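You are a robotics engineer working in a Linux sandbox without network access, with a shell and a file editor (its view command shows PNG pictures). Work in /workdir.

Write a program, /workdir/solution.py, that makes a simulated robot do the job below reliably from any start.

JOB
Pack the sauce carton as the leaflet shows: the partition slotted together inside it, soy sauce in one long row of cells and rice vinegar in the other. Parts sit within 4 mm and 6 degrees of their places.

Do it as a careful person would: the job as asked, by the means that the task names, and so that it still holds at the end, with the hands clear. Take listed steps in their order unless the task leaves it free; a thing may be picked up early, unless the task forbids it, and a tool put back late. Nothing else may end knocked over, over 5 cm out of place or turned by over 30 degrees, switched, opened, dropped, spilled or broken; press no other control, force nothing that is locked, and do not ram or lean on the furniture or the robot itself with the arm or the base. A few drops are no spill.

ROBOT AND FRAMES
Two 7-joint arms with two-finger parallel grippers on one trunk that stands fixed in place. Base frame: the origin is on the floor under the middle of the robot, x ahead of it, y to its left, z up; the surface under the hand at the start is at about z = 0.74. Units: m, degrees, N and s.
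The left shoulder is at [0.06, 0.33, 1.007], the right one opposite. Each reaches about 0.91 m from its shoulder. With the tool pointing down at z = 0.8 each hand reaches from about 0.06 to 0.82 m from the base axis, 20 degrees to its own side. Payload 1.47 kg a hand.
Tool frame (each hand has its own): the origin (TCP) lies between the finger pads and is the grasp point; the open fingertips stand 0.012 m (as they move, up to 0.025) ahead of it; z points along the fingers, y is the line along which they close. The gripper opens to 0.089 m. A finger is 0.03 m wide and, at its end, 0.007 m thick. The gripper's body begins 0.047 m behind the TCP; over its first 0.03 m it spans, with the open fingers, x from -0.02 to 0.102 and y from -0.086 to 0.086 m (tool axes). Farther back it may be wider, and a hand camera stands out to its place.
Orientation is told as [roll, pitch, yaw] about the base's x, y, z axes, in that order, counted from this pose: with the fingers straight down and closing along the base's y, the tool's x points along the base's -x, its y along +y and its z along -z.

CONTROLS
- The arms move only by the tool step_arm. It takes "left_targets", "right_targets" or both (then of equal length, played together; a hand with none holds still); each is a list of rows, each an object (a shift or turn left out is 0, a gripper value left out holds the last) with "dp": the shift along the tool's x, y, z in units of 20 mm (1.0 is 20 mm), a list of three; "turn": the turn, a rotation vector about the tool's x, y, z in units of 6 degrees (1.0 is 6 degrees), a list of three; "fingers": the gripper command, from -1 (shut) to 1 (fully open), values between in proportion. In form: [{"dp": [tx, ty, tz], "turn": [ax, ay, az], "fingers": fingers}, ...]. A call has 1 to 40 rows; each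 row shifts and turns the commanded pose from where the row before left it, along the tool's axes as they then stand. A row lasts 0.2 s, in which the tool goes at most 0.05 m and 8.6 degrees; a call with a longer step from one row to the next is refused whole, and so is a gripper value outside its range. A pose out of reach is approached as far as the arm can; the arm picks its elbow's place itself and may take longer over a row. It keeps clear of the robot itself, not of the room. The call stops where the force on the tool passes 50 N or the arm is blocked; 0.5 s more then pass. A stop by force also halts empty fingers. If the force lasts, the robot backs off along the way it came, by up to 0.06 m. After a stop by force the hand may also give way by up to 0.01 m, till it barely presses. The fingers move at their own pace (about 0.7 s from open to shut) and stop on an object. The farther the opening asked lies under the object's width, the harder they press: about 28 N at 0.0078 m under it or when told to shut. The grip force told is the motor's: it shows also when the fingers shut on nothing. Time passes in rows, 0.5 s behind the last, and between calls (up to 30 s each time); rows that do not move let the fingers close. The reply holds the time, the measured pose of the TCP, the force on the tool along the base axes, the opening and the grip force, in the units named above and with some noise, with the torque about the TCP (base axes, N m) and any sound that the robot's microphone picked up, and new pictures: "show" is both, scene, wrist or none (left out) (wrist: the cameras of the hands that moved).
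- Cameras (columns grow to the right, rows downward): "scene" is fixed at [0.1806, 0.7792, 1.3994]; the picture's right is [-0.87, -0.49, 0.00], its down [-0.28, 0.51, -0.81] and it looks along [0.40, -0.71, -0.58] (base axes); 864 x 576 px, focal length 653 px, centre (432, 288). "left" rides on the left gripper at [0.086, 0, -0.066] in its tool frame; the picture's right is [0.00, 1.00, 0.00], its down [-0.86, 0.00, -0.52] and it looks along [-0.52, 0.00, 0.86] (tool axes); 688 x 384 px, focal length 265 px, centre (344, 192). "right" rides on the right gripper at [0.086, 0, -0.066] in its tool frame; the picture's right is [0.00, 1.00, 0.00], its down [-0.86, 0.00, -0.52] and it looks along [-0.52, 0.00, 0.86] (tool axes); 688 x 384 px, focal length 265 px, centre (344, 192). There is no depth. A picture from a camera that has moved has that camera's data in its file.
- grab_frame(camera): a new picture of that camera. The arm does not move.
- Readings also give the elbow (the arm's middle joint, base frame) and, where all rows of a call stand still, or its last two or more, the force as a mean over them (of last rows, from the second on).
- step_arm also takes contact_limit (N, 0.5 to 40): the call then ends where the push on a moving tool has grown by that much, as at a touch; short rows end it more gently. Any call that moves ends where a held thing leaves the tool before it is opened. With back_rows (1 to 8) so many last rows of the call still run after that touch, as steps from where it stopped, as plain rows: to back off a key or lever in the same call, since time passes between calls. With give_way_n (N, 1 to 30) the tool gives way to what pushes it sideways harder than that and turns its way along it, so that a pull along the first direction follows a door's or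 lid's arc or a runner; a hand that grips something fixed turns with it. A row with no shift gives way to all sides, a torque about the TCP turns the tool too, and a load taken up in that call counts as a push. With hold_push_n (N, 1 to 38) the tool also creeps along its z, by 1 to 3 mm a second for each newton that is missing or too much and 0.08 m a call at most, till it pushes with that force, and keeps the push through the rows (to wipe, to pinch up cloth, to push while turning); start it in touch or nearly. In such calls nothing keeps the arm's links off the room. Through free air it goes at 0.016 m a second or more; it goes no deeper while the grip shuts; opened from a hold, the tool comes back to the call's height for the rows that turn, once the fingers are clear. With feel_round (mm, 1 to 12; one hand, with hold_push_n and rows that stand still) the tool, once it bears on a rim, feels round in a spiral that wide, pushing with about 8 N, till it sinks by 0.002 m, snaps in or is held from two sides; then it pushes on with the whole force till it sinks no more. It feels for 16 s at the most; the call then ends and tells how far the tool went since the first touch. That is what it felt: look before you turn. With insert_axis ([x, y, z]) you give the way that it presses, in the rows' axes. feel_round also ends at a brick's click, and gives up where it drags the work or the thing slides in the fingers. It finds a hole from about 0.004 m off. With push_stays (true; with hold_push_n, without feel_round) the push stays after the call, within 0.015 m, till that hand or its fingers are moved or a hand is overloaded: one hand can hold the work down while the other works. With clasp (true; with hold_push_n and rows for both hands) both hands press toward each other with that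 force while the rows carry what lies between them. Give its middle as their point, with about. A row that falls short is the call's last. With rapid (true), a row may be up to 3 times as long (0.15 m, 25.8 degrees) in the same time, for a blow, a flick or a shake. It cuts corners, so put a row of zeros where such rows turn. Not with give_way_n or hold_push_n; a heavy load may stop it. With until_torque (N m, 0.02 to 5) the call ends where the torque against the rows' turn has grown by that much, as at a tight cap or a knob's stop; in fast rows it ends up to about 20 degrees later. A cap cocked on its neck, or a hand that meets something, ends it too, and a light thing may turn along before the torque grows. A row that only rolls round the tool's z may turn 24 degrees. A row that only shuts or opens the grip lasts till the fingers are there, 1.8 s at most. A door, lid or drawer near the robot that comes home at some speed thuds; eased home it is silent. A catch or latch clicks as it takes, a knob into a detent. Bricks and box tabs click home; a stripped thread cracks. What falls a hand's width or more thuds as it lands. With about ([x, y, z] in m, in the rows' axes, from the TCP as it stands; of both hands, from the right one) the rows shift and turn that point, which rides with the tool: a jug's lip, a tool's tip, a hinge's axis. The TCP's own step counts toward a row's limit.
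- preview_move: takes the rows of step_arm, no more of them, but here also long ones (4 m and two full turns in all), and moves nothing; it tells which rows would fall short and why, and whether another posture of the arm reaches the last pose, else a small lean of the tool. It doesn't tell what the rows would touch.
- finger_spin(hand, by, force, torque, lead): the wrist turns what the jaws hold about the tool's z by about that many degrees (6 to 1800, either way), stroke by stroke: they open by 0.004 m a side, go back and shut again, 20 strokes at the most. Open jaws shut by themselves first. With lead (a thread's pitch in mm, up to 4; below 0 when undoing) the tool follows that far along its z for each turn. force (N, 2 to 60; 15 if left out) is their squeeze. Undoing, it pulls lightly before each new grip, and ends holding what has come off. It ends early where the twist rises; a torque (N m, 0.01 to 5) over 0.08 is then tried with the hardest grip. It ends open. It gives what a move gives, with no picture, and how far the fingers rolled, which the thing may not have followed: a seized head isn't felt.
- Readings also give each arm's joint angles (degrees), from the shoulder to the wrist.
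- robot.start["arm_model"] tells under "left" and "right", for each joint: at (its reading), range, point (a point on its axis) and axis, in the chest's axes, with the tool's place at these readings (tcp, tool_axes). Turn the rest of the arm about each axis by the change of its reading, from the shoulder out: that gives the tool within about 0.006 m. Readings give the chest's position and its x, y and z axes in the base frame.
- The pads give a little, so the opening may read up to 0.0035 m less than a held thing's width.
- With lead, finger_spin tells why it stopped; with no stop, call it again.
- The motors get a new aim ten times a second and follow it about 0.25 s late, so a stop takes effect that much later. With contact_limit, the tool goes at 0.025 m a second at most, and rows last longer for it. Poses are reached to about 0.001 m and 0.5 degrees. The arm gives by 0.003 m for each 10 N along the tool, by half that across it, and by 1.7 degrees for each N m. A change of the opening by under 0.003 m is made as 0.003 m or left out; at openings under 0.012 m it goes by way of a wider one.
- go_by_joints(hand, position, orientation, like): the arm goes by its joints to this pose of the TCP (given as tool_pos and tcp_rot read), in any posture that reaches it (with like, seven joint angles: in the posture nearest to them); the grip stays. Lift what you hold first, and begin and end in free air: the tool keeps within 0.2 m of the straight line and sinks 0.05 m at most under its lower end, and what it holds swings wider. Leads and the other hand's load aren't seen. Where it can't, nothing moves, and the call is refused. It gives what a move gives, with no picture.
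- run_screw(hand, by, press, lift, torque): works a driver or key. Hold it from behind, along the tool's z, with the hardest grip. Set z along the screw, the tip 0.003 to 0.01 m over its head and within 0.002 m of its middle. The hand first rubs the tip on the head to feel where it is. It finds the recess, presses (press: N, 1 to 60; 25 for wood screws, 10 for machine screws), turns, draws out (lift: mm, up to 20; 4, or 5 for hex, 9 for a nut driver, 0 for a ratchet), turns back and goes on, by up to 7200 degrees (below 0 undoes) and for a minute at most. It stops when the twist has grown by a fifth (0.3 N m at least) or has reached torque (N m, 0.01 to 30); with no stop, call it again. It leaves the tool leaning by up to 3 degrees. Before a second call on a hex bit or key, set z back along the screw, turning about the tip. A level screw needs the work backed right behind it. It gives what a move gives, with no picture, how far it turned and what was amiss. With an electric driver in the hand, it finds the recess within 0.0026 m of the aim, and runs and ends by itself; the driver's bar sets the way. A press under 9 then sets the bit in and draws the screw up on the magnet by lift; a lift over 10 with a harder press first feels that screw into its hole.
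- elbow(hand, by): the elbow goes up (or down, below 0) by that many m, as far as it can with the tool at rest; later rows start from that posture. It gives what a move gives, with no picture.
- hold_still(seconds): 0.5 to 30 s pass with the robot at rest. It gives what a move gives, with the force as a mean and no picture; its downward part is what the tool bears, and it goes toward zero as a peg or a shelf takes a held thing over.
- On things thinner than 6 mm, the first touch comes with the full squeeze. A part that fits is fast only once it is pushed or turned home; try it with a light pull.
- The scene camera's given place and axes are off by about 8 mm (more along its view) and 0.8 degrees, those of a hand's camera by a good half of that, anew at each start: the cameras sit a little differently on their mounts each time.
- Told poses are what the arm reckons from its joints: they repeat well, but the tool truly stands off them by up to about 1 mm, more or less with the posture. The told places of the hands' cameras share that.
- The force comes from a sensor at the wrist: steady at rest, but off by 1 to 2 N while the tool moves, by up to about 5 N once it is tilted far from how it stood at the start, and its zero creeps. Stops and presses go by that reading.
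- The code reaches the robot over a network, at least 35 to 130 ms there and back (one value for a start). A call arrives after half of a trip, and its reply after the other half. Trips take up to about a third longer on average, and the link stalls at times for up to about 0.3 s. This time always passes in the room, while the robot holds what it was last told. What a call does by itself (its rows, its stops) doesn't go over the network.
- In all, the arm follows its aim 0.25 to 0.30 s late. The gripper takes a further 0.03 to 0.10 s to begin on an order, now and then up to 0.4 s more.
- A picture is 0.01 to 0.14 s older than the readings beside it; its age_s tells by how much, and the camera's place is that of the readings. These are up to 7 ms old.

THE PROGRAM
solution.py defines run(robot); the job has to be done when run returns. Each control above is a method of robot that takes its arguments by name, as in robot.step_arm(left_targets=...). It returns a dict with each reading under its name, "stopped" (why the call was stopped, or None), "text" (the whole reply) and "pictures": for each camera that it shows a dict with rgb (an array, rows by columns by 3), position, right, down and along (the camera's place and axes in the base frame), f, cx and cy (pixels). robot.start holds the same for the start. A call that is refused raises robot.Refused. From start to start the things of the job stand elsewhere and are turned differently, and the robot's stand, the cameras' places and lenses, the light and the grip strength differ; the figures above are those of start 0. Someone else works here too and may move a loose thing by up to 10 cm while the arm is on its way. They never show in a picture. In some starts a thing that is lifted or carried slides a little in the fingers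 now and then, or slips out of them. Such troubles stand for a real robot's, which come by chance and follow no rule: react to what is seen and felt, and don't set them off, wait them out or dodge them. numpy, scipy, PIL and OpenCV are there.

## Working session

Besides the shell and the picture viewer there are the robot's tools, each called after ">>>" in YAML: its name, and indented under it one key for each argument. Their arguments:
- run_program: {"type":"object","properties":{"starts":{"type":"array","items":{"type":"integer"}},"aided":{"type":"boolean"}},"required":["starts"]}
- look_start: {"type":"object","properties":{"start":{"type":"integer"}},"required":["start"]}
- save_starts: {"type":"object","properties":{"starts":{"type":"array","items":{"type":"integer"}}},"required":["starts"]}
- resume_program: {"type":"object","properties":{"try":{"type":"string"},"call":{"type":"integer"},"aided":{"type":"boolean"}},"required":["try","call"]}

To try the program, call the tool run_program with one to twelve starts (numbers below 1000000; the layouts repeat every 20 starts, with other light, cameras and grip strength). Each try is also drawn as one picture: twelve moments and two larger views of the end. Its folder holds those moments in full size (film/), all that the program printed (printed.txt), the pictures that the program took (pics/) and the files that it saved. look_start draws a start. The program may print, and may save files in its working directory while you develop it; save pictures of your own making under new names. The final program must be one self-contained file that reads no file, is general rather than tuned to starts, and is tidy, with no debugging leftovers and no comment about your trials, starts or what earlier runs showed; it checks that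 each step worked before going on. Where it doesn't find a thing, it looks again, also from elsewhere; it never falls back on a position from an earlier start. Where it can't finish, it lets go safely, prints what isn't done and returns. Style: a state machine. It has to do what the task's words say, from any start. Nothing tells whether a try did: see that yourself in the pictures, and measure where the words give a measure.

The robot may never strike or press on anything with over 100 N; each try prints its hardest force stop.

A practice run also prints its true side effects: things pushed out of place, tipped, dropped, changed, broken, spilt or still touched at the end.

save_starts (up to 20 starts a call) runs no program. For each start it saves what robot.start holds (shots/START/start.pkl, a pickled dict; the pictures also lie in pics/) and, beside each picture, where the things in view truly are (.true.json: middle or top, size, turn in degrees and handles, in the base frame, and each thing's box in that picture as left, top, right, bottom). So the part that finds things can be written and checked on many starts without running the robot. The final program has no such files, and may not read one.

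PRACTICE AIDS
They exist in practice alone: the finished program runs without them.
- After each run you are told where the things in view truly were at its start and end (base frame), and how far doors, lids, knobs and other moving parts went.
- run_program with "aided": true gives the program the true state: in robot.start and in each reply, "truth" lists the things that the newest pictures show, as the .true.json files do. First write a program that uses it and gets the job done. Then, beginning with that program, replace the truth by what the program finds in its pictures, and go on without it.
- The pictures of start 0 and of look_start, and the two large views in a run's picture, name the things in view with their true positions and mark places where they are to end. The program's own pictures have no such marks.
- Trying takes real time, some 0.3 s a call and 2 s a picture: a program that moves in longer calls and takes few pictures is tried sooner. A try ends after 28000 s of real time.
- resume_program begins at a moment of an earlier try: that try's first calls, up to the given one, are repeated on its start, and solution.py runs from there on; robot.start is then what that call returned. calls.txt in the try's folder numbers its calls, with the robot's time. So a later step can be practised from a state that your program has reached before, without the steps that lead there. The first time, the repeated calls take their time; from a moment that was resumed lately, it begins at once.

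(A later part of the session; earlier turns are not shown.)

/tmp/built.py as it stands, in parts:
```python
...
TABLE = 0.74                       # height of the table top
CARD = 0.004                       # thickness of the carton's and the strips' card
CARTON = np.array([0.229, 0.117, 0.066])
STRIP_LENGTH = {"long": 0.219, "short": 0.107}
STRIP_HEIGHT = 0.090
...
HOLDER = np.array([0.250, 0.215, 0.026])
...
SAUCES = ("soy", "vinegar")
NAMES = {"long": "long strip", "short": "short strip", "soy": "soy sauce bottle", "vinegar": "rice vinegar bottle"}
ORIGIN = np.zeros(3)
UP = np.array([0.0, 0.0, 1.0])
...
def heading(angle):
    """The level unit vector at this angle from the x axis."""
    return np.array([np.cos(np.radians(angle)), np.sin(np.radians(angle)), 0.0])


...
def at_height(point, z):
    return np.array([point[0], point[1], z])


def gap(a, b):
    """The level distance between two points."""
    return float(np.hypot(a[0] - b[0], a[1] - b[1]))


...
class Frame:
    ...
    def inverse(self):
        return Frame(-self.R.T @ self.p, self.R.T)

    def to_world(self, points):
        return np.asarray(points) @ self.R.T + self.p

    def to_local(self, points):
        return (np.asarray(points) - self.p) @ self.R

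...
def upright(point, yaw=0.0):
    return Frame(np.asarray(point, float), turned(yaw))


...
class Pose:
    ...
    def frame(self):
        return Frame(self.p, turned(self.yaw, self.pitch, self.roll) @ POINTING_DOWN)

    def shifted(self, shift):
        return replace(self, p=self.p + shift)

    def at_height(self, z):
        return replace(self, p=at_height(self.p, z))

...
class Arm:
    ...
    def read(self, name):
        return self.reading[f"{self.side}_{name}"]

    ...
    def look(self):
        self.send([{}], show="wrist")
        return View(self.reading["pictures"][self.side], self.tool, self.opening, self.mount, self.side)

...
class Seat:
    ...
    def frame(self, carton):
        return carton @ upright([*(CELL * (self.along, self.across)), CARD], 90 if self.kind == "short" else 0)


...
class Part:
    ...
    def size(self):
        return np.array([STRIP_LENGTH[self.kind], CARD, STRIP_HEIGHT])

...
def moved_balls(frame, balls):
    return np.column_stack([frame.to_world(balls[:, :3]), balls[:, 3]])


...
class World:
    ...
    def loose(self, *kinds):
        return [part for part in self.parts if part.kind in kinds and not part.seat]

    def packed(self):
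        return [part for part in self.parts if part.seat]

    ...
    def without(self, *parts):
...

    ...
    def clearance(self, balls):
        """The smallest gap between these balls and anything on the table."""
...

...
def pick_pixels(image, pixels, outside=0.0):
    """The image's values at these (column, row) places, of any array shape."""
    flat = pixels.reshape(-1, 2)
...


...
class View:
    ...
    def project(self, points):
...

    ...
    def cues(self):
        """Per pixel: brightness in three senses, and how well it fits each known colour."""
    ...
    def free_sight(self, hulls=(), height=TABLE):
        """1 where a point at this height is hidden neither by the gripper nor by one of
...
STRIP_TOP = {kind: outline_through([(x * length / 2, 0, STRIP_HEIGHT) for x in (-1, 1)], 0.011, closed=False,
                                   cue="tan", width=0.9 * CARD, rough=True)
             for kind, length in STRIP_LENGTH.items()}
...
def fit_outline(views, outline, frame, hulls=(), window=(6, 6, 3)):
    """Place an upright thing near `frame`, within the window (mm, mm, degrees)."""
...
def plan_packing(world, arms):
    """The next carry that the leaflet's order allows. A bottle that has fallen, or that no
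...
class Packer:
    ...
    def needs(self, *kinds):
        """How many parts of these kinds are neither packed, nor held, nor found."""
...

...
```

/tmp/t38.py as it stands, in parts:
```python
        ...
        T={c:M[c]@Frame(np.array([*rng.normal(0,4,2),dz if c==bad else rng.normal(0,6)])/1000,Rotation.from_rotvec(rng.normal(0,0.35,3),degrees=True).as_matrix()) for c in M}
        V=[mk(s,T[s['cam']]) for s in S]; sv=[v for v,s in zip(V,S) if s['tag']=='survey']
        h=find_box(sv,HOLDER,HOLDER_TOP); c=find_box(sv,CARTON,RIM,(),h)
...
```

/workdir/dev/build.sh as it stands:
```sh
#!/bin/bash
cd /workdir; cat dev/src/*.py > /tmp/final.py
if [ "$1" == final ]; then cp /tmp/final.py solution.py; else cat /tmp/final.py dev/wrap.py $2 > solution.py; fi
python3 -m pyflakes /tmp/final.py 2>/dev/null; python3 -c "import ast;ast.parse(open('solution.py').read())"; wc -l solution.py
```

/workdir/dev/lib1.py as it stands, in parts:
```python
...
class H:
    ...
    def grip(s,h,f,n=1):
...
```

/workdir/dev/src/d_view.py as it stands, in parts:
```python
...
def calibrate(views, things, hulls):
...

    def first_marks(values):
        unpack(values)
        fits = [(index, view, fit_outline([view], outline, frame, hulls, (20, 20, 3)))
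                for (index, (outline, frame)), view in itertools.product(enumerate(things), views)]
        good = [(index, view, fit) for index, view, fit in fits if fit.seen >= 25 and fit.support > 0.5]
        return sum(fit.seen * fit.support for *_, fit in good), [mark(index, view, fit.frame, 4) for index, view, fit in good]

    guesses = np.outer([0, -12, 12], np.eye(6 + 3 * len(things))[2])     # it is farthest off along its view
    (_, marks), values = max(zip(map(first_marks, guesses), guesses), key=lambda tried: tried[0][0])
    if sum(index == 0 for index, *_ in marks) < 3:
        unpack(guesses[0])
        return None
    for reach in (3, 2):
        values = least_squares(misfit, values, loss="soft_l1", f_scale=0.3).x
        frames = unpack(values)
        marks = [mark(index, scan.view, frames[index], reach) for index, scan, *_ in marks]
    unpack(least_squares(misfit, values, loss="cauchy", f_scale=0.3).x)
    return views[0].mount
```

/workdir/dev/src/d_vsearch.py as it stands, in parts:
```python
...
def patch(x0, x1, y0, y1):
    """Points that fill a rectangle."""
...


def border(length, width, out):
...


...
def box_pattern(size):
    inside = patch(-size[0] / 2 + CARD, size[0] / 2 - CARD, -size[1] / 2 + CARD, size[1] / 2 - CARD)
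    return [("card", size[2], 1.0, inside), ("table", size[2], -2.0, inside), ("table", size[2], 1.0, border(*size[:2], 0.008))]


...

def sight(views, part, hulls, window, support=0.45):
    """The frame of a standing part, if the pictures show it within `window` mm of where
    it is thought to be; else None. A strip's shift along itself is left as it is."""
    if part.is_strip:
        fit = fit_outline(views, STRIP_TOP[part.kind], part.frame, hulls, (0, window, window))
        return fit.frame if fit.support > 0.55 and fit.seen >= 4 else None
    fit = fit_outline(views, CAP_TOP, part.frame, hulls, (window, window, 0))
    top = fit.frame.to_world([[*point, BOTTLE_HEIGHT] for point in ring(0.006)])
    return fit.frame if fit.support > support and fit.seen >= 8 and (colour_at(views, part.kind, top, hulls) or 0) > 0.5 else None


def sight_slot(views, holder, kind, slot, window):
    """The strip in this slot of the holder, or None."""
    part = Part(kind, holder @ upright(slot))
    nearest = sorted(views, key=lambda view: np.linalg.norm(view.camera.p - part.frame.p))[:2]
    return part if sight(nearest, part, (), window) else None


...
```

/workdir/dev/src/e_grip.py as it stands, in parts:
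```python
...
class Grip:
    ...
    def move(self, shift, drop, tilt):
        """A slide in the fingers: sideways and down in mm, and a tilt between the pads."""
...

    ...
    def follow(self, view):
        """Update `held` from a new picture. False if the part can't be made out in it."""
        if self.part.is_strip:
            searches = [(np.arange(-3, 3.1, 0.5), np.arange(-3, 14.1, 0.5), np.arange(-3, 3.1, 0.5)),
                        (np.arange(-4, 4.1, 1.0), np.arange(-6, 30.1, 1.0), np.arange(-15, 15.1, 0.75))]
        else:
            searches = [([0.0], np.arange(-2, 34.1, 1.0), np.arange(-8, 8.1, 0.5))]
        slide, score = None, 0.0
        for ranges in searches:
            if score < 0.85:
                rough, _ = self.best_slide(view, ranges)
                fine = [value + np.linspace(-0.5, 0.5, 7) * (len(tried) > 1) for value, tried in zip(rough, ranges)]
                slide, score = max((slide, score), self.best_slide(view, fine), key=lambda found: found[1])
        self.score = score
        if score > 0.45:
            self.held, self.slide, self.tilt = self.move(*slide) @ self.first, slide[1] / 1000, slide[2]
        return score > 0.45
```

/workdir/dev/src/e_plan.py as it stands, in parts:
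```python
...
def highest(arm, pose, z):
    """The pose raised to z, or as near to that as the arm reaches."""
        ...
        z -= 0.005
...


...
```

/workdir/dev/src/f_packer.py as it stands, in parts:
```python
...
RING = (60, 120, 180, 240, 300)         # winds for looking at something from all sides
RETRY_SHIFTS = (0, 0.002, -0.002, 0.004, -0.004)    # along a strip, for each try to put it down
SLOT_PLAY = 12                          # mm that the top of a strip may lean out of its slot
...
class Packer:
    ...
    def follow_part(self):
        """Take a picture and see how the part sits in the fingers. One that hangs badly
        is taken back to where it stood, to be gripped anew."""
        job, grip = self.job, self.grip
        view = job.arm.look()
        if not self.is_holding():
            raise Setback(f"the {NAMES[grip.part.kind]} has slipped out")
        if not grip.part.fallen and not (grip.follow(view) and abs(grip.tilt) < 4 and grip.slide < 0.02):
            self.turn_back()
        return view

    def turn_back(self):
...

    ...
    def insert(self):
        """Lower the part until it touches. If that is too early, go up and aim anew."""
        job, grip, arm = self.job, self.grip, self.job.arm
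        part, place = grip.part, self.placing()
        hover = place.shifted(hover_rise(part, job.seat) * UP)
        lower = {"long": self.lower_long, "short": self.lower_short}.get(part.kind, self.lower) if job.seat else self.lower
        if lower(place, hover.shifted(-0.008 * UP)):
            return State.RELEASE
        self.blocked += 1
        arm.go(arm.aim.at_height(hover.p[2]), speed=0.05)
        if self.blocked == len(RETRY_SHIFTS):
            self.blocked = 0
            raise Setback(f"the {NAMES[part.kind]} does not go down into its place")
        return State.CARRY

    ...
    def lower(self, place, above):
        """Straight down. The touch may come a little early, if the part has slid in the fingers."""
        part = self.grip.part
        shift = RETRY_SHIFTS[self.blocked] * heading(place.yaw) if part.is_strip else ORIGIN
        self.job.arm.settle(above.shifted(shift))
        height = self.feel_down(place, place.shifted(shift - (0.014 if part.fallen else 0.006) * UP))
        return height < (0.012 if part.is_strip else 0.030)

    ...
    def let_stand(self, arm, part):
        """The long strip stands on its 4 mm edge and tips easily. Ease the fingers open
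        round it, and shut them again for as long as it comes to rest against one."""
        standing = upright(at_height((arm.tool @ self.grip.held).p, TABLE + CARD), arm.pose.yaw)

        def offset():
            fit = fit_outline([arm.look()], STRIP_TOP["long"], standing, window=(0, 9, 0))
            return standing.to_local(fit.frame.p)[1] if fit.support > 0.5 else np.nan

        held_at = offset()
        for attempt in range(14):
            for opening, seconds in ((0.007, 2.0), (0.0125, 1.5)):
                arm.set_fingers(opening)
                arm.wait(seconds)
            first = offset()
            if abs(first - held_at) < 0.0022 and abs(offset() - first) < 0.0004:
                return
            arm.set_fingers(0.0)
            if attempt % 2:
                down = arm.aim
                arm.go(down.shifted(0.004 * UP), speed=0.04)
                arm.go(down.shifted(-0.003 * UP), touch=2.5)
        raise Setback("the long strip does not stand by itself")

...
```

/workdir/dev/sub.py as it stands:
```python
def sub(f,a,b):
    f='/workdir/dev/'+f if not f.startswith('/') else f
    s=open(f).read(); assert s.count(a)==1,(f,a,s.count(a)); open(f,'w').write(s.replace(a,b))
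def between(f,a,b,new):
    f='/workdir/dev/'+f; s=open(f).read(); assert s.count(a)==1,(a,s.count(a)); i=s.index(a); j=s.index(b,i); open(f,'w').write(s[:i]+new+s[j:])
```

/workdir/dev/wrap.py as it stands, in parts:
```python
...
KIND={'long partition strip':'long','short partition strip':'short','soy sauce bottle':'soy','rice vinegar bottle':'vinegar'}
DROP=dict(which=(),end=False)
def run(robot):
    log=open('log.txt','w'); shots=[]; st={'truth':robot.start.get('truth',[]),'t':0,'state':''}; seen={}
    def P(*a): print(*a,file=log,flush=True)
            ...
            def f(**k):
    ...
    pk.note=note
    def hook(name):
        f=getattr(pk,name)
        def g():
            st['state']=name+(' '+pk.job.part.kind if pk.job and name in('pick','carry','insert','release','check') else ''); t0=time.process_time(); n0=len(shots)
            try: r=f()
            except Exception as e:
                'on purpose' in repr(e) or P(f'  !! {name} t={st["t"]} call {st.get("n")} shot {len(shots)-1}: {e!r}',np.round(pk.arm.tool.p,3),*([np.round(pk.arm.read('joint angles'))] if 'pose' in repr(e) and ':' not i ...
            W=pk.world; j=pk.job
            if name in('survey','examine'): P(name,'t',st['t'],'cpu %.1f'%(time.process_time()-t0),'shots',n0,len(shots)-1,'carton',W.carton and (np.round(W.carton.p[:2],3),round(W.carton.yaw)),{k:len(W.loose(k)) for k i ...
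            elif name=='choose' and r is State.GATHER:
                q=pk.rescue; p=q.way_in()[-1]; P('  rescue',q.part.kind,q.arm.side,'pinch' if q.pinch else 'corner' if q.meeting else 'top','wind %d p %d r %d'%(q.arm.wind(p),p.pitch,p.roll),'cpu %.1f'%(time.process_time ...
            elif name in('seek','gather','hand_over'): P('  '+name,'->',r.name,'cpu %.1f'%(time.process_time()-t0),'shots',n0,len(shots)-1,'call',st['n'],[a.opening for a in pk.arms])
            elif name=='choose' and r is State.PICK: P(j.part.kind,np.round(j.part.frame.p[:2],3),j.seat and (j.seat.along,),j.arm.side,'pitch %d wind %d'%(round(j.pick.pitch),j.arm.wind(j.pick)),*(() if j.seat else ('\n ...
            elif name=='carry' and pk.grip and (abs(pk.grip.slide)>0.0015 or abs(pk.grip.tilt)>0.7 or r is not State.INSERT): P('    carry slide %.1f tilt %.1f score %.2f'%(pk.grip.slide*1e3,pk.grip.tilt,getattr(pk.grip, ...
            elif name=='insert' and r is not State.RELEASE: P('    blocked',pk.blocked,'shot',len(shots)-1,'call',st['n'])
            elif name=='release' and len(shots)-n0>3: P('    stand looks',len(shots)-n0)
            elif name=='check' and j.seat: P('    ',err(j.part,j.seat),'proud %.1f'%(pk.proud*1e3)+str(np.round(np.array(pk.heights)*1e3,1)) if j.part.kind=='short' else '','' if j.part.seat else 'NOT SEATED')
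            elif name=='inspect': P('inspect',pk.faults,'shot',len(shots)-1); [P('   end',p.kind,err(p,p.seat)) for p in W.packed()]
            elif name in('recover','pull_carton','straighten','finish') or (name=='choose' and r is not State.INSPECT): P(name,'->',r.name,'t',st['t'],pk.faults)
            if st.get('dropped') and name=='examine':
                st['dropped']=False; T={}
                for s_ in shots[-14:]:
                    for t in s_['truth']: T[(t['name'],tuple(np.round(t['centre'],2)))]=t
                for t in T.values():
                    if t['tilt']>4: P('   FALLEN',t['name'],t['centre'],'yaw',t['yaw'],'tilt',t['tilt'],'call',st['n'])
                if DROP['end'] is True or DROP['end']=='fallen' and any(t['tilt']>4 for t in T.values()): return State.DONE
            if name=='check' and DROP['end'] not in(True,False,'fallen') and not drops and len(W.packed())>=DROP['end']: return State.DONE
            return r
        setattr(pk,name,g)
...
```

```bash
cd /workdir; python3 - <<'E'
exec(open('/workdir/dev/sub.py').read())
sub('src/d_vsearch.py','''    inside = patch(-size[0] / 2 + CARD, size[0] / 2 - CARD, -size[1] / 2 + CARD, size[1] / 2 - CARD)
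    return [("card", size[2], 1.0, inside), ("table", size[2], -2.0, inside), ("table", size[2], 1.0, border(*size[:2], 0.008))]
''','''    inside, core = (patch(-x, x, -y, y) for x, y in (size[:2] / 2 - CARD, size[:2] / 2 - 0.014))
    return [("card", size[2], 1.0, inside), ("table", size[2], -2.0, core), ("table", size[2], 1.0, border(*size[:2], 0.008))]
''')
sub('src/d_vsearch.py','''def sight_slot(''','''def top_edge_offset(view, frame):
    """How far to the side of the frame a close picture shows the long strip's corrugated top edge."""
    half, offsets = STRIP_LENGTH["long"] / 2, np.arange(-0.009, 0.009, 0.0001)
    points = np.stack(np.meshgrid(np.arange(-half, half, 0.0004), offsets, [STRIP_HEIGHT]), axis=-1)[:, :, 0]
    pixels = view.project(frame.to_world(points))
    seen = pick_pixels(view.free_sight(), pixels).min(axis=0) > 0.5
    pattern = np.abs(np.diff(pick_pixels(view.cues["tan"], pixels[:, seen]), axis=1)).sum(axis=1)
    return offsets[ndimage.gaussian_filter1d(pattern, 12).argmax()]


def sight_slot(''')
sub('src/f_packer.py','''
        def offset():
            fit = fit_outline([arm.look()], STRIP_TOP["long"], standing, window=(0, 9, 0))
            return standing.to_local(fit.frame.p)[1] if fit.support > 0.5 else np.nan

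        held_at = offset()
        for attempt in range(14):
''','''        for attempt in range(14):
            held_at = top_edge_offset(arm.look(), standing)
''')
sub('src/f_packer.py','''            first = offset()
            if abs(first - held_at) < 0.0022 and abs(offset() - first) < 0.0004:
''','''            first = top_edge_offset(arm.look(), standing)
            if abs(first - held_at) < 0.0022 and abs(top_edge_offset(arm.look(), standing) - first) < 0.0004:
''')
E
time python3 /tmp/t38.py 1
```

```text
200 h 10 c 9 0.3 0.1 | h 7 c 5 0.0 0.0 | h 4 c 5 0.0 0.3 | h 3 c 5 0.0 0.5
201 h 3 c 8 0.3 0.4 | h 10 c 15 0.2 0.1 | h 12 c 12 0.0 None | h 14 c 9 0.0 1.9
202 h 3 c 4 0.0 0.3 | h 24 c 11 0.6 0.2 | h 2 c 1 0.0 0.4 | h 20 c 3 0.1 0.1
203 h 12 c 12 0.1 0.1 | h 13 c 9 0.2 0.0 | h 8 c 9 0.0 0.5 | h 19 c 14 0.1 1.3
204 h 5 c 4 0.1 0.0 | h 10 c 2 0.2 0.1 | h 7 c 8 0.2 None | h 22 c 14 0.0 9.9
205 h 6 c 6 0.4 0.0 | h 6 c 30 3.8 0.5 | h 4 c 8 0.1 0.5 | h 6 c 9 0.0 0.1
206 h 17 c 17 0.8 0.0 | h 10 c 6 0.5 0.5 | h 10 c 12 0.3 1.1 | h 7 c 7 0.7 0.9
207 h 10 c 9 0.1 0.0 | h 6 c 5 0.3 0.0 | h 7 c 4 0.3 0.2 | h 7 c 9 0.0 0.2
208 h 18 c 10 0.3 0.3 | h 4 c 4 0.3 0.1 | h 5 c 10 0.3 0.0 | h 2 c 2 0.1 0.6
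209 h 6 c 27 None 0.3 | h 6 c 16 0.2 0.0 | h 11 c 15 0.1 0.3 | h 7 c 6 0.3 0.9
210 h 6 c 9 0.2 0.0 | h 16 c 10 0.3 0.0 | h 4 c 7 0.2 4.7 | h 3 c 5 0.3 0.0
211 h 6 c 5 0.3 0.1 | h 4 c 6 0.5 0.1 | h 2 c 6 0.1 0.8 | h 10 c 10 0.0 0.1
real	2m32.297s
user	3m37.921s
sys	0m1.045s
```

```bash
cd /workdir; python3 - <<'E'
exec(open('/workdir/dev/sub.py').read())
sub('src/d_view.py','guesses = np.outer([0, -12, 12],','guesses = np.outer([0, -10, 10, -20, 20],')
sub('src/d_view.py','''    for reach in (3, 2):
        values = least''','''    for reach in (4, 3, 2):
        values = least''')
E
sed -i 's/        V=\[mk(s,T/        if n not in (201,204,205,209,210): continue\n        V=[mk(s,T/' /tmp/t38.py; time python3 /tmp/t38.py 1
```

```text
200 
201 h 3 c 8 0.2 0.0 | h 10 c 15 0.0 0.1 | h 12 c 12 0.0 0.0 | h 14 c 9 0.0 0.1
202 
203 
204 h 5 c 4 0.2 0.0 | h 10 c 2 0.0 0.1 | h 7 c 8 0.2 0.0 | h 22 c 14 0.1 0.0
205 h 6 c 6 0.1 0.0 | h 6 c 30 0.1 0.5 | h 4 c 8 0.1 0.0 | h 6 c 9 0.0 0.0
206 
207 
208 
209 h 6 c 27 0.3 0.3 | h 6 c 16 0.1 0.0 | h 11 c 15 0.1 0.0 | h 7 c 6 0.0 0.3
210 h 6 c 9 0.6 0.0 | h 16 c 10 0.4 0.0 | h 4 c 7 0.1 0.0 | h 3 c 5 0.4 0.0
211 
real	1m21.965s
user	2m5.360s
sys	0m0.575s
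```

```bash
cd /workdir; python3 - <<'E'
exec(open('/workdir/dev/sub.py').read())
sub('src/e_grip.py','''        if score > 0.45:
            self.held, self.slide, self.tilt = self.move(*slide) @ self.first, slide[1] / 1000, slide[2]
        return score > 0.45
''','''        if score < (0.45 if self.part.is_strip else 0.55):
            return False
        self.held, self.slide, self.tilt = self.move(*slide) @ self.first, slide[1] / 1000, slide[2]
        return True
''')
sub('src/f_packer.py','''        """Take a picture and see how the part sits in the fingers. One that hangs badly
        is taken back to where it stood, to be gripped anew."""''','''        """Take a picture and see how the part sits in the fingers. One that hangs badly is
        taken back to where it stood, to be gripped anew. Glare can hide how a bottle sits;
        it then goes in by touch."""''')
sub('src/f_packer.py','''        if not grip.part.fallen and not (grip.follow(view) and abs(grip.tilt) < 4 and grip.slide < 0.02):
            self.turn_back()
''','''        known = grip.part.fallen or grip.follow(view)
        if grip.part.is_strip and not known or abs(grip.tilt) > 4 or grip.slide > 0.02:
            self.turn_back()
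''')
sub('src/f_packer.py','''        if lower(place, hover.shifted(-0.008 * UP)):
''','''        if lower(place, hover.shifted(-0.008 * UP) if part.is_strip else highest(arm, hover, arm.aim.p[2])):
''')
sub('src/f_packer.py','''        shift = RETRY_SHIFTS[self.blocked] * heading(place.yaw) if part.is_strip else ORIGIN
        self.job.arm.settle''','''        shift = RETRY_SHIFTS[self.blocked] * heading(place.yaw)
        self.job.arm.settle''')
sub('src/f_packer.py','# along a strip, for each try to put it down','# along the finger pads, for each try to put a part down')
sub('src/d_vsearch.py','def sight(views, part, hulls, window, support=0.45):','def sight(views, part, hulls, window, support=0.4):')
E
grep -n "arm.go(arm.aim.at_height(hover" dev/src/f_packer.py; cat dev/src/c_world.py; sed -n 150,260p dev/src/e_plan.py
```

```text
504:        arm.go(arm.aim.at_height(hover.p[2]), speed=0.05)
# ----------------------------------------------------------------------------------
# What is on the table, and what a hand may run into
# ----------------------------------------------------------------------------------
@dataclass(frozen=True)
class Seat:
    """The place of a part in the carton, counted in cells from the carton's middle."""
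    kind: str
    along: float = 0.0
    across: float = 0.0

    def frame(self, carton):
        return carton @ upright([*(CELL * (self.along, self.across)), CARD], 90 if self.kind == "short" else 0)


SEATS = ([Seat("long")] + [Seat("short", along) for along in (0, 1, -1)]
         + [Seat(kind, along, across) for kind, across in zip(SAUCES, (0.5, -0.5)) for along in (1.5, 0.5, -0.5, -1.5)])


@dataclass(eq=False)
class Part:
    """A strip or a bottle. Its frame stands in the middle of its foot, z up, and for a
    strip x along its length. It has a seat once it is packed."""
    kind: str
    frame: Frame
    seat: Seat = None
    fallen: bool = False    # a bottle that does not stand, or a strip that is neither in the holder nor in a seat

    @property
    def is_strip(self):
        return self.kind in STRIP_LENGTH

    @property
    def size(self):
        return np.array([STRIP_LENGTH[self.kind], CARD, STRIP_HEIGHT])

    @property
    def middle(self):
        return self.frame.to_world((STRIP_HEIGHT if self.is_strip else BOTTLE_HEIGHT) / 2 * UP)

    def balls(self):
        """Balls (x, y, z, radius) in its own frame that together stand for its shape."""
        if self.is_strip:
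            half = STRIP_LENGTH[self.kind] / 2 - CARD
            return np.array([[x, 0, z, CARD] for x in np.linspace(-half, half, 9)
                             for z in np.linspace(CARD, STRIP_HEIGHT - CARD, 4)])
        foot = [[*(0.018 * heading(a))[:2], 0.006, 0.006] for a in range(0, 360, 45)]
        body = [[0, 0, z, BOTTLE_RADIUS] for z in (0.024, 0.05, 0.075)]
        return np.array(foot + body + [[0, 0, z, 0.016] for z in (0.110, 0.138)])

    def hulls(self):
        """The corners of convex bodies that together stand for its shape."""
        if self.is_strip:
            return [box_corners(self.frame, self.size)]
        rings = [[r * heading(a) + z * UP for a in range(0, 360, 30)] for z, r in BOTTLE_PROFILE]
        return [self.frame.to_world(np.vstack(piece)) for piece in (rings[:4], rings[3:])]

    def distance(self, points):
        if self.is_strip:
            return box_distance(points, self.frame, self.size)
        local = self.frame.to_local(points)
        side = np.hypot(local[:, 0], local[:, 1]) - np.interp(local[:, 2], *BOTTLE_PROFILE.T)
        end = np.abs(local[:, 2] - BOTTLE_HEIGHT / 2) - BOTTLE_HEIGHT / 2
        return np.hypot(np.maximum(side, 0), np.maximum(end, 0)) + np.minimum(np.maximum(side, end), 0)


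def box_distance(points, foot, size):
    """The signed distance from a box whose bottom face is centred on the frame `foot`."""
    over = np.abs(foot.to_local(points) - size[2] / 2 * UP) - size / 2
    return np.linalg.norm(np.maximum(over, 0), axis=1) + np.minimum(over.max(axis=1), 0)


def box_corners(foot, size):
    return foot.to_world(size * np.array(list(itertools.product((-0.5, 0.5), (-0.5, 0.5), (0, 1)))))


def carton_walls(carton):
    length, width, height = CARTON
    return ([(carton @ upright([0, side * (width - CARD) / 2, 0]), np.array([length, CARD, height]))
             for side in (1, -1)]
            + [(carton @ upright([side * (length - CARD) / 2, 0, 0]), np.array([CARD, width, height]))
               for side in (1, -1)])


def leaflet_boxes(leaflet):
    """The slanted board and its base; the leaflet's frame is on its front foot, y to its back."""
    slope = np.degrees(np.arctan2(LEAFLET[1], LEAFLET[2]))
    return [(leaflet @ Frame(ORIGIN, turned(roll=-slope)), np.array([LEAFLET[0], 0.008, np.hypot(*LEAFLET[1:])])),
            (leaflet @ upright([0, LEAFLET_BASE[1] / 2, 0]), LEAFLET_BASE)]


def fingertip(opening):
    """How far the fingertips stand ahead of the tool point."""
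    return 0.025 - 0.013 * (opening / FULL_OPENING) ** 2


def gripper_balls(opening):
    """Balls (x, y, z, radius) in the tool frame that stand for the gripper and its camera."""
    half, tip = opening / 2, fingertip(opening)
    finger = [[x, half + r, tip - back, r] for x in (-0.011, 0, 0.011)
              for back, r in ((0.004, 0.004), (0.014, 0.005), (0.026, 0.006), (0.038, 0.007))]
    links = [[x, half + 0.014, tip - 0.052, 0.011] for x in (-0.008, 0.008)]
    links += [[0, 0.028 + 0.7 * half, tip - 0.076, 0.021], [0, 0.038 + 0.5 * half, -0.075, 0.026],
              [0, 0.018, -0.105, 0.040], [0, 0.018, -0.140, 0.040]]
    side = np.array(finger + links)
    rest = [[0.094, 0, -0.079, 0.028], [0.065, 0, -0.110, 0.020], [-0.060, 0, -0.135, 0.030],
            [0, 0, -0.190, 0.050], [0, 0, -0.250, 0.065]]
    return np.vstack([side, side * [1, -1, 1, 1], rest])


def moved_balls(frame, balls):
    return np.column_stack([frame.to_world(balls[:, :3]), balls[:, 3]])


def lowest(balls):
    return (balls[:, 2] - balls[:, 3]).min()


@dataclass
class World:
    """Where the things were last seen. `bare` lists points with bare table around them."""
    carton: Frame = None
    holder: Frame = None
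    leaflet: Frame = None
    parts: list = field(default_factory=list)
    bare: list = field(default_factory=list)

    def loose(self, *kinds):
        return [part for part in self.parts if part.kind in kinds and not part.seat]

    def packed(self):
        return [part for part in self.parts if part.seat]

    def open_seats(self):
        return [seat for seat in SEATS if all(part.seat != seat for part in self.parts)]

    def move_carton(self, carton):
        """Take in a new place of the carton; what is packed goes with it. While it is
        empty, its y axis (the side of the soy sauce) points away from the robot."""
        if self.packed():
            carton = upright(carton.p, self.carton.yaw + wrap(carton.yaw - self.carton.yaw, 180))
            for part in self.packed():
                part.frame = carton @ self.carton.inverse() @ part.frame
        elif carton.R[:, 1] @ heading(20) < 0:
            carton = carton @ upright(ORIGIN, 180)
        self.carton = carton

    def boxes(self):
        return ((carton_walls(self.carton) if self.carton else [])
                + ([(self.holder, HOLDER)] if self.holder else [])
                + (leaflet_boxes(self.leaflet) if self.leaflet else []))

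    def without(self, *parts):
        return replace(self, parts=[part for part in self.parts if part not in parts])

    def hulls(self):
        return [box_corners(*box) for box in self.boxes()] + [hull for part in self.parts for hull in part.hulls()]

    def distance(self, points):
        """The signed distance of each point from the nearest thing."""
        distances = [points[:, 2] - TABLE]
        distances += [box_distance(points, *box) for box in self.boxes()]
        distances += [part.distance(points) for part in self.parts]
        return np.min(distances, axis=0)

    def clearance(self, balls):
        """The smallest gap between these balls and anything on the table."""
        return float((self.distance(balls[:, :3]) - balls[:, 3]).min())

    def clearance_along(self, poses, balls):
        steps = [poses[0]] + waypoints(poses, 0.012, 6.0)
        return self.clearance(np.vstack([moved_balls(pose.frame, balls) for pose in steps]))


        for arm, held, picks in grasps:
            poses = placings(world, arm, part, held, target, seat) if picks else []
            for pick, place in itertools.product(picks[:2], poses[:2]):
                hover = place.shifted(hover_rise(part, seat) * UP)
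                if route(world, arm, pick.shifted(LIFT * UP), hover, laden_balls(part, held)):
                    yield Carry(arm, part, held, pick, target, seat)

    for place in places:
        yield from itertools.islice(ways(place.frame(world.carton), place) if place in SEATS else ways(place, None), 1)


def free_spots(world, near):
    """Frames at which a bottle could be stood on the table, nearest to a point first."""
    spots = [spot for spot in world.bare if world.clearance(np.array([[*at_height(spot, TABLE + 0.07), 0.0]])) > 0.069
             and world.clearance(np.array([[*at_height(spot, TABLE + 0.14), 0.0]])) > 0.08
             and box_distance(spot[None], world.carton, CARTON)[0] > 0.06]
    return [upright(spot) for spot in sorted(spots, key=lambda spot: gap(spot, near))]


def plan_packing(world, arms):
    """The next carry that the leaflet's order allows. A bottle that has fallen, or that no
    single grasp takes to a seat, goes to a free spot first."""
    kind = world.open_seats()[0].kind
    seats = [seat for seat in world.open_seats() if seat.kind == kind]
    parts = sorted((part for part in world.loose(kind) if not part.fallen), key=lambda part: gap(part.frame.p, world.carton.p))
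    fallen = sorted((part for part in world.loose(*SAUCES) if part.fallen), key=lambda part: -part.middle[2])
    if kind in SAUCES:
        arms = arms[::-1]
        seats.sort(key=lambda seat: -gap(seat.frame(world.carton).p, arms[0].shoulder))

    def stand(world, part, spots):
        rest = world.without(part)
        return (carry for carry in carries(world, arms, part, spots[:60:2])
                if part.kind != kind or any(carries(rest, arms, Part(kind, carry.target), seats)))

    def stand_near(world, part, point):
        return stand(world, part, free_spots(world.without(part), point))

    def lay_in_the_open(part):
        rest = world.without(part)
        beds = [Frame(spot.p + BOTTLE_RADIUS * UP - BOTTLE_HEIGHT / 2 * heading(yaw), turned(yaw, 90))
                for spot in free_spots(rest, part.middle)[:120:4] for yaw in range(0, 360, 60)]
        beds = [bed for bed in beds if rest.clearance(moved_balls(bed, part.balls()) + [0, 0, 0.025, 0]) > 0.024]
        return (carry for carry in carries(world, arms, part, beds[:40])
                if any(stand_near(rest, Part(part.kind, carry.target, fallen=True), carry.target.p)))

    def make_room(part):
        for other in sorted(world.loose(*SAUCES), key=lambda other: gap(other.middle, part.middle)):
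            if not other.fallen and gap(other.middle, part.middle) < 0.16:
                yield from stand(world, other, [spot for spot in free_spots(world, other.frame.p) if gap(spot.p, part.middle) > 0.22])

    plans = itertools.chain((stand_near(world, part, part.middle) for part in fallen),
                            (lay_in_the_open(part) for part in fallen),
                            (carries(world, arms, part, seats) for part in parts),
                            (stand_near(world, part, (part.frame.p + world.carton.p) / 2) for part in parts if not part.is_strip),
                            (make_room(part) for part in fallen))
    return next(itertools.chain.from_iterable(plans), None)


def seats_in_reach(world, arms, carton, spare):
    """Whether every part could be held over its seat, with the carton at this frame."""
    def in_reach(seat):
        part = Part(seat.kind, seat.frame(carton))
        return any(arm.slack(pose.shifted(hover_rise(part, seat) * UP)) >= spare
                   for arm in ([min(arms, key=lambda arm: gap(arm.shoulder, world.holder.p))] if part.is_strip else arms)
                   for held in holds(part)[:4] for pose in hand_poses(arm, part, held, part.frame))
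    return all(in_reach(seat) for seat in world.open_seats())


def plan_pull(world, arms):
    """The shortest slide of the carton that brings all seats within reach, as an arm,
    its pose behind the leading wall and its shift; None if there is none."""
    others = replace(world, carton=None)
    rim = np.array([[x, y, z, 0.0] for x, y in border(*CARTON[:2], 0)[::3] for z in (0.02, 0.06)])
    for distance, turn in itertools.product(np.arange(0.02, 0.15, 0.01), (0, 90, 180, 270)):
        way = heading(world.carton.yaw + turn)
        swept = [Frame(world.carton.p + share * distance * way, world.carton.R) for share in (0.25, 0.5, 0.75, 1)]
        if not seats_in_reach(world, arms, swept[-1], 0.015) or min(others.clearance(moved_balls(frame, rim)) for frame in swept) < 0.006:
            continue
        point = at_height(world.carton.p + (CARTON[turn // 90 % 2] / 2 - 0.022) * way, TABLE + CARTON[2] + 0.005)
        for arm, side in itertools.product(arms, (90, -90)):
            pose, shift = arm.unwound(Pose(point, bearing(way) + side)), (distance + 0.008) * way
            if is_free(world, arm, pose, LIFT, 0.0, 0.002) and is_free(others, arm, pose.shifted(shift), LIFT, 0.0, 0.005):
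                return arm, pose, shift
    return None


def plan_straightening(world, arms):
    """A push with the edge of the shut fingers, from an empty cell, that turns a crooked
    short strip back; as an arm, its pose and its shift. None if there is none to make."""
    for part in (part for part in world.packed() if part.kind == "short"):
        place = part.seat.frame(world.carton)
        twist = wrap(part.frame.yaw - place.yaw, 180)
        for end, arm, turn in itertools.product((0.036, -0.036), arms, (90, -90)) if abs(twist) > 4 else ():
            side = np.sign(twist * end)
            point = place.to_world([end, side * (CARD + FINGER_WIDTH) / 2, STRIP_HEIGHT - 0.012 + fingertip(0.0)])
            shift = -side * (0.006 + 0.045 * np.sin(np.radians(abs(twist)))) * place.R[:, 1]
            pose = arm.unwound(Pose(point - shift, place.yaw + turn))
            if is_free(world, arm, pose, LOOK_RISE, 0.0, 0.001) and is_free(world.without(part), arm, pose.shifted(shift), 0.0, 0.0, 0.001):
                return arm, pose, shift
    return None
```

```bash
cd /workdir; python3 - <<'E'
exec(open('/workdir/dev/sub.py').read())
sub('wrap.py',"DROP=dict(which=(),end=False)\n","DROP=dict(which=(),end=False)\nMOVE=()\n")
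sub('wrap.py',"    def hook(name):\n",'''    moves={int(rng.choice(k)):str(rng.choice(w)) for k,w in MOVE}
    def shift_belief(what):
        W=pk.world; job=plan_packing(W,pk.arms)
        if not job: return
        others=sorted([p for p in W.loose(*SAUCES) if p is not job.part],key=lambda p:gap(p.frame.p,job.part.frame.p if rng.random()<0.5 else W.carton.p))
        if what=='target' and job.part.is_strip: what='holder'
        if what=='bystander' and not others: what='target'
        for _ in range(300):
            d=rng.uniform(0.015,0.10)*heading(rng.uniform(0,360)); turn=rng.uniform(-12,12)
            if what in('target','bystander'):
                p=job.part if what=='target' else others[0]; f=upright(p.frame.p+d)
                if W.without(p).clearance(np.array([[*at_height(f.p,TABLE+0.07),0.]]))>0.035 and f.p[0]>0.28: p.frame=f; break
            else:
                old=getattr(W,what); f=upright(old.p+d,old.yaw+turn); size=CARTON if what=='carton' else HOLDER; inside=W.packed() if what=='carton' else W.loose(*STRIP_LENGTH)
                pts=np.array([[x,y,0.022,0.] for x,y in border(*size[:2],0)])
                if replace(W.without(*inside),**{what:None}).clearance(moved_balls(f,pts))>0.006 and f.p[0]>0.3:
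                    for p in inside: p.frame=f@old.inverse()@p.frame
                    setattr(W,what,f); break
        P('   MOVED',what,np.round(-d[:2],3),'packed',len(W.packed()),'call',st['n'])
    def hook(name):
''')
sub('wrap.py',"            try: r=f()\n","            if name=='choose' and len(pk.world.packed()) in moves and not pk.needs(*NAMES): shift_belief(moves.pop(len(pk.world.packed())))\n            try: r=f()\n")
E
cat > /tmp/cfg_move.py <<'E'
MOVE=[([0,1],['holder','carton']),([2,3],['holder','carton']),([4,5],['target','bystander','carton']),([6,7],['target','bystander']),([8,9],['target','bystander','carton']),([10,11],['target','carton'])]
E
dev/build.sh x /tmp/cfg_move.py
```

```text
2451 solution.py
```

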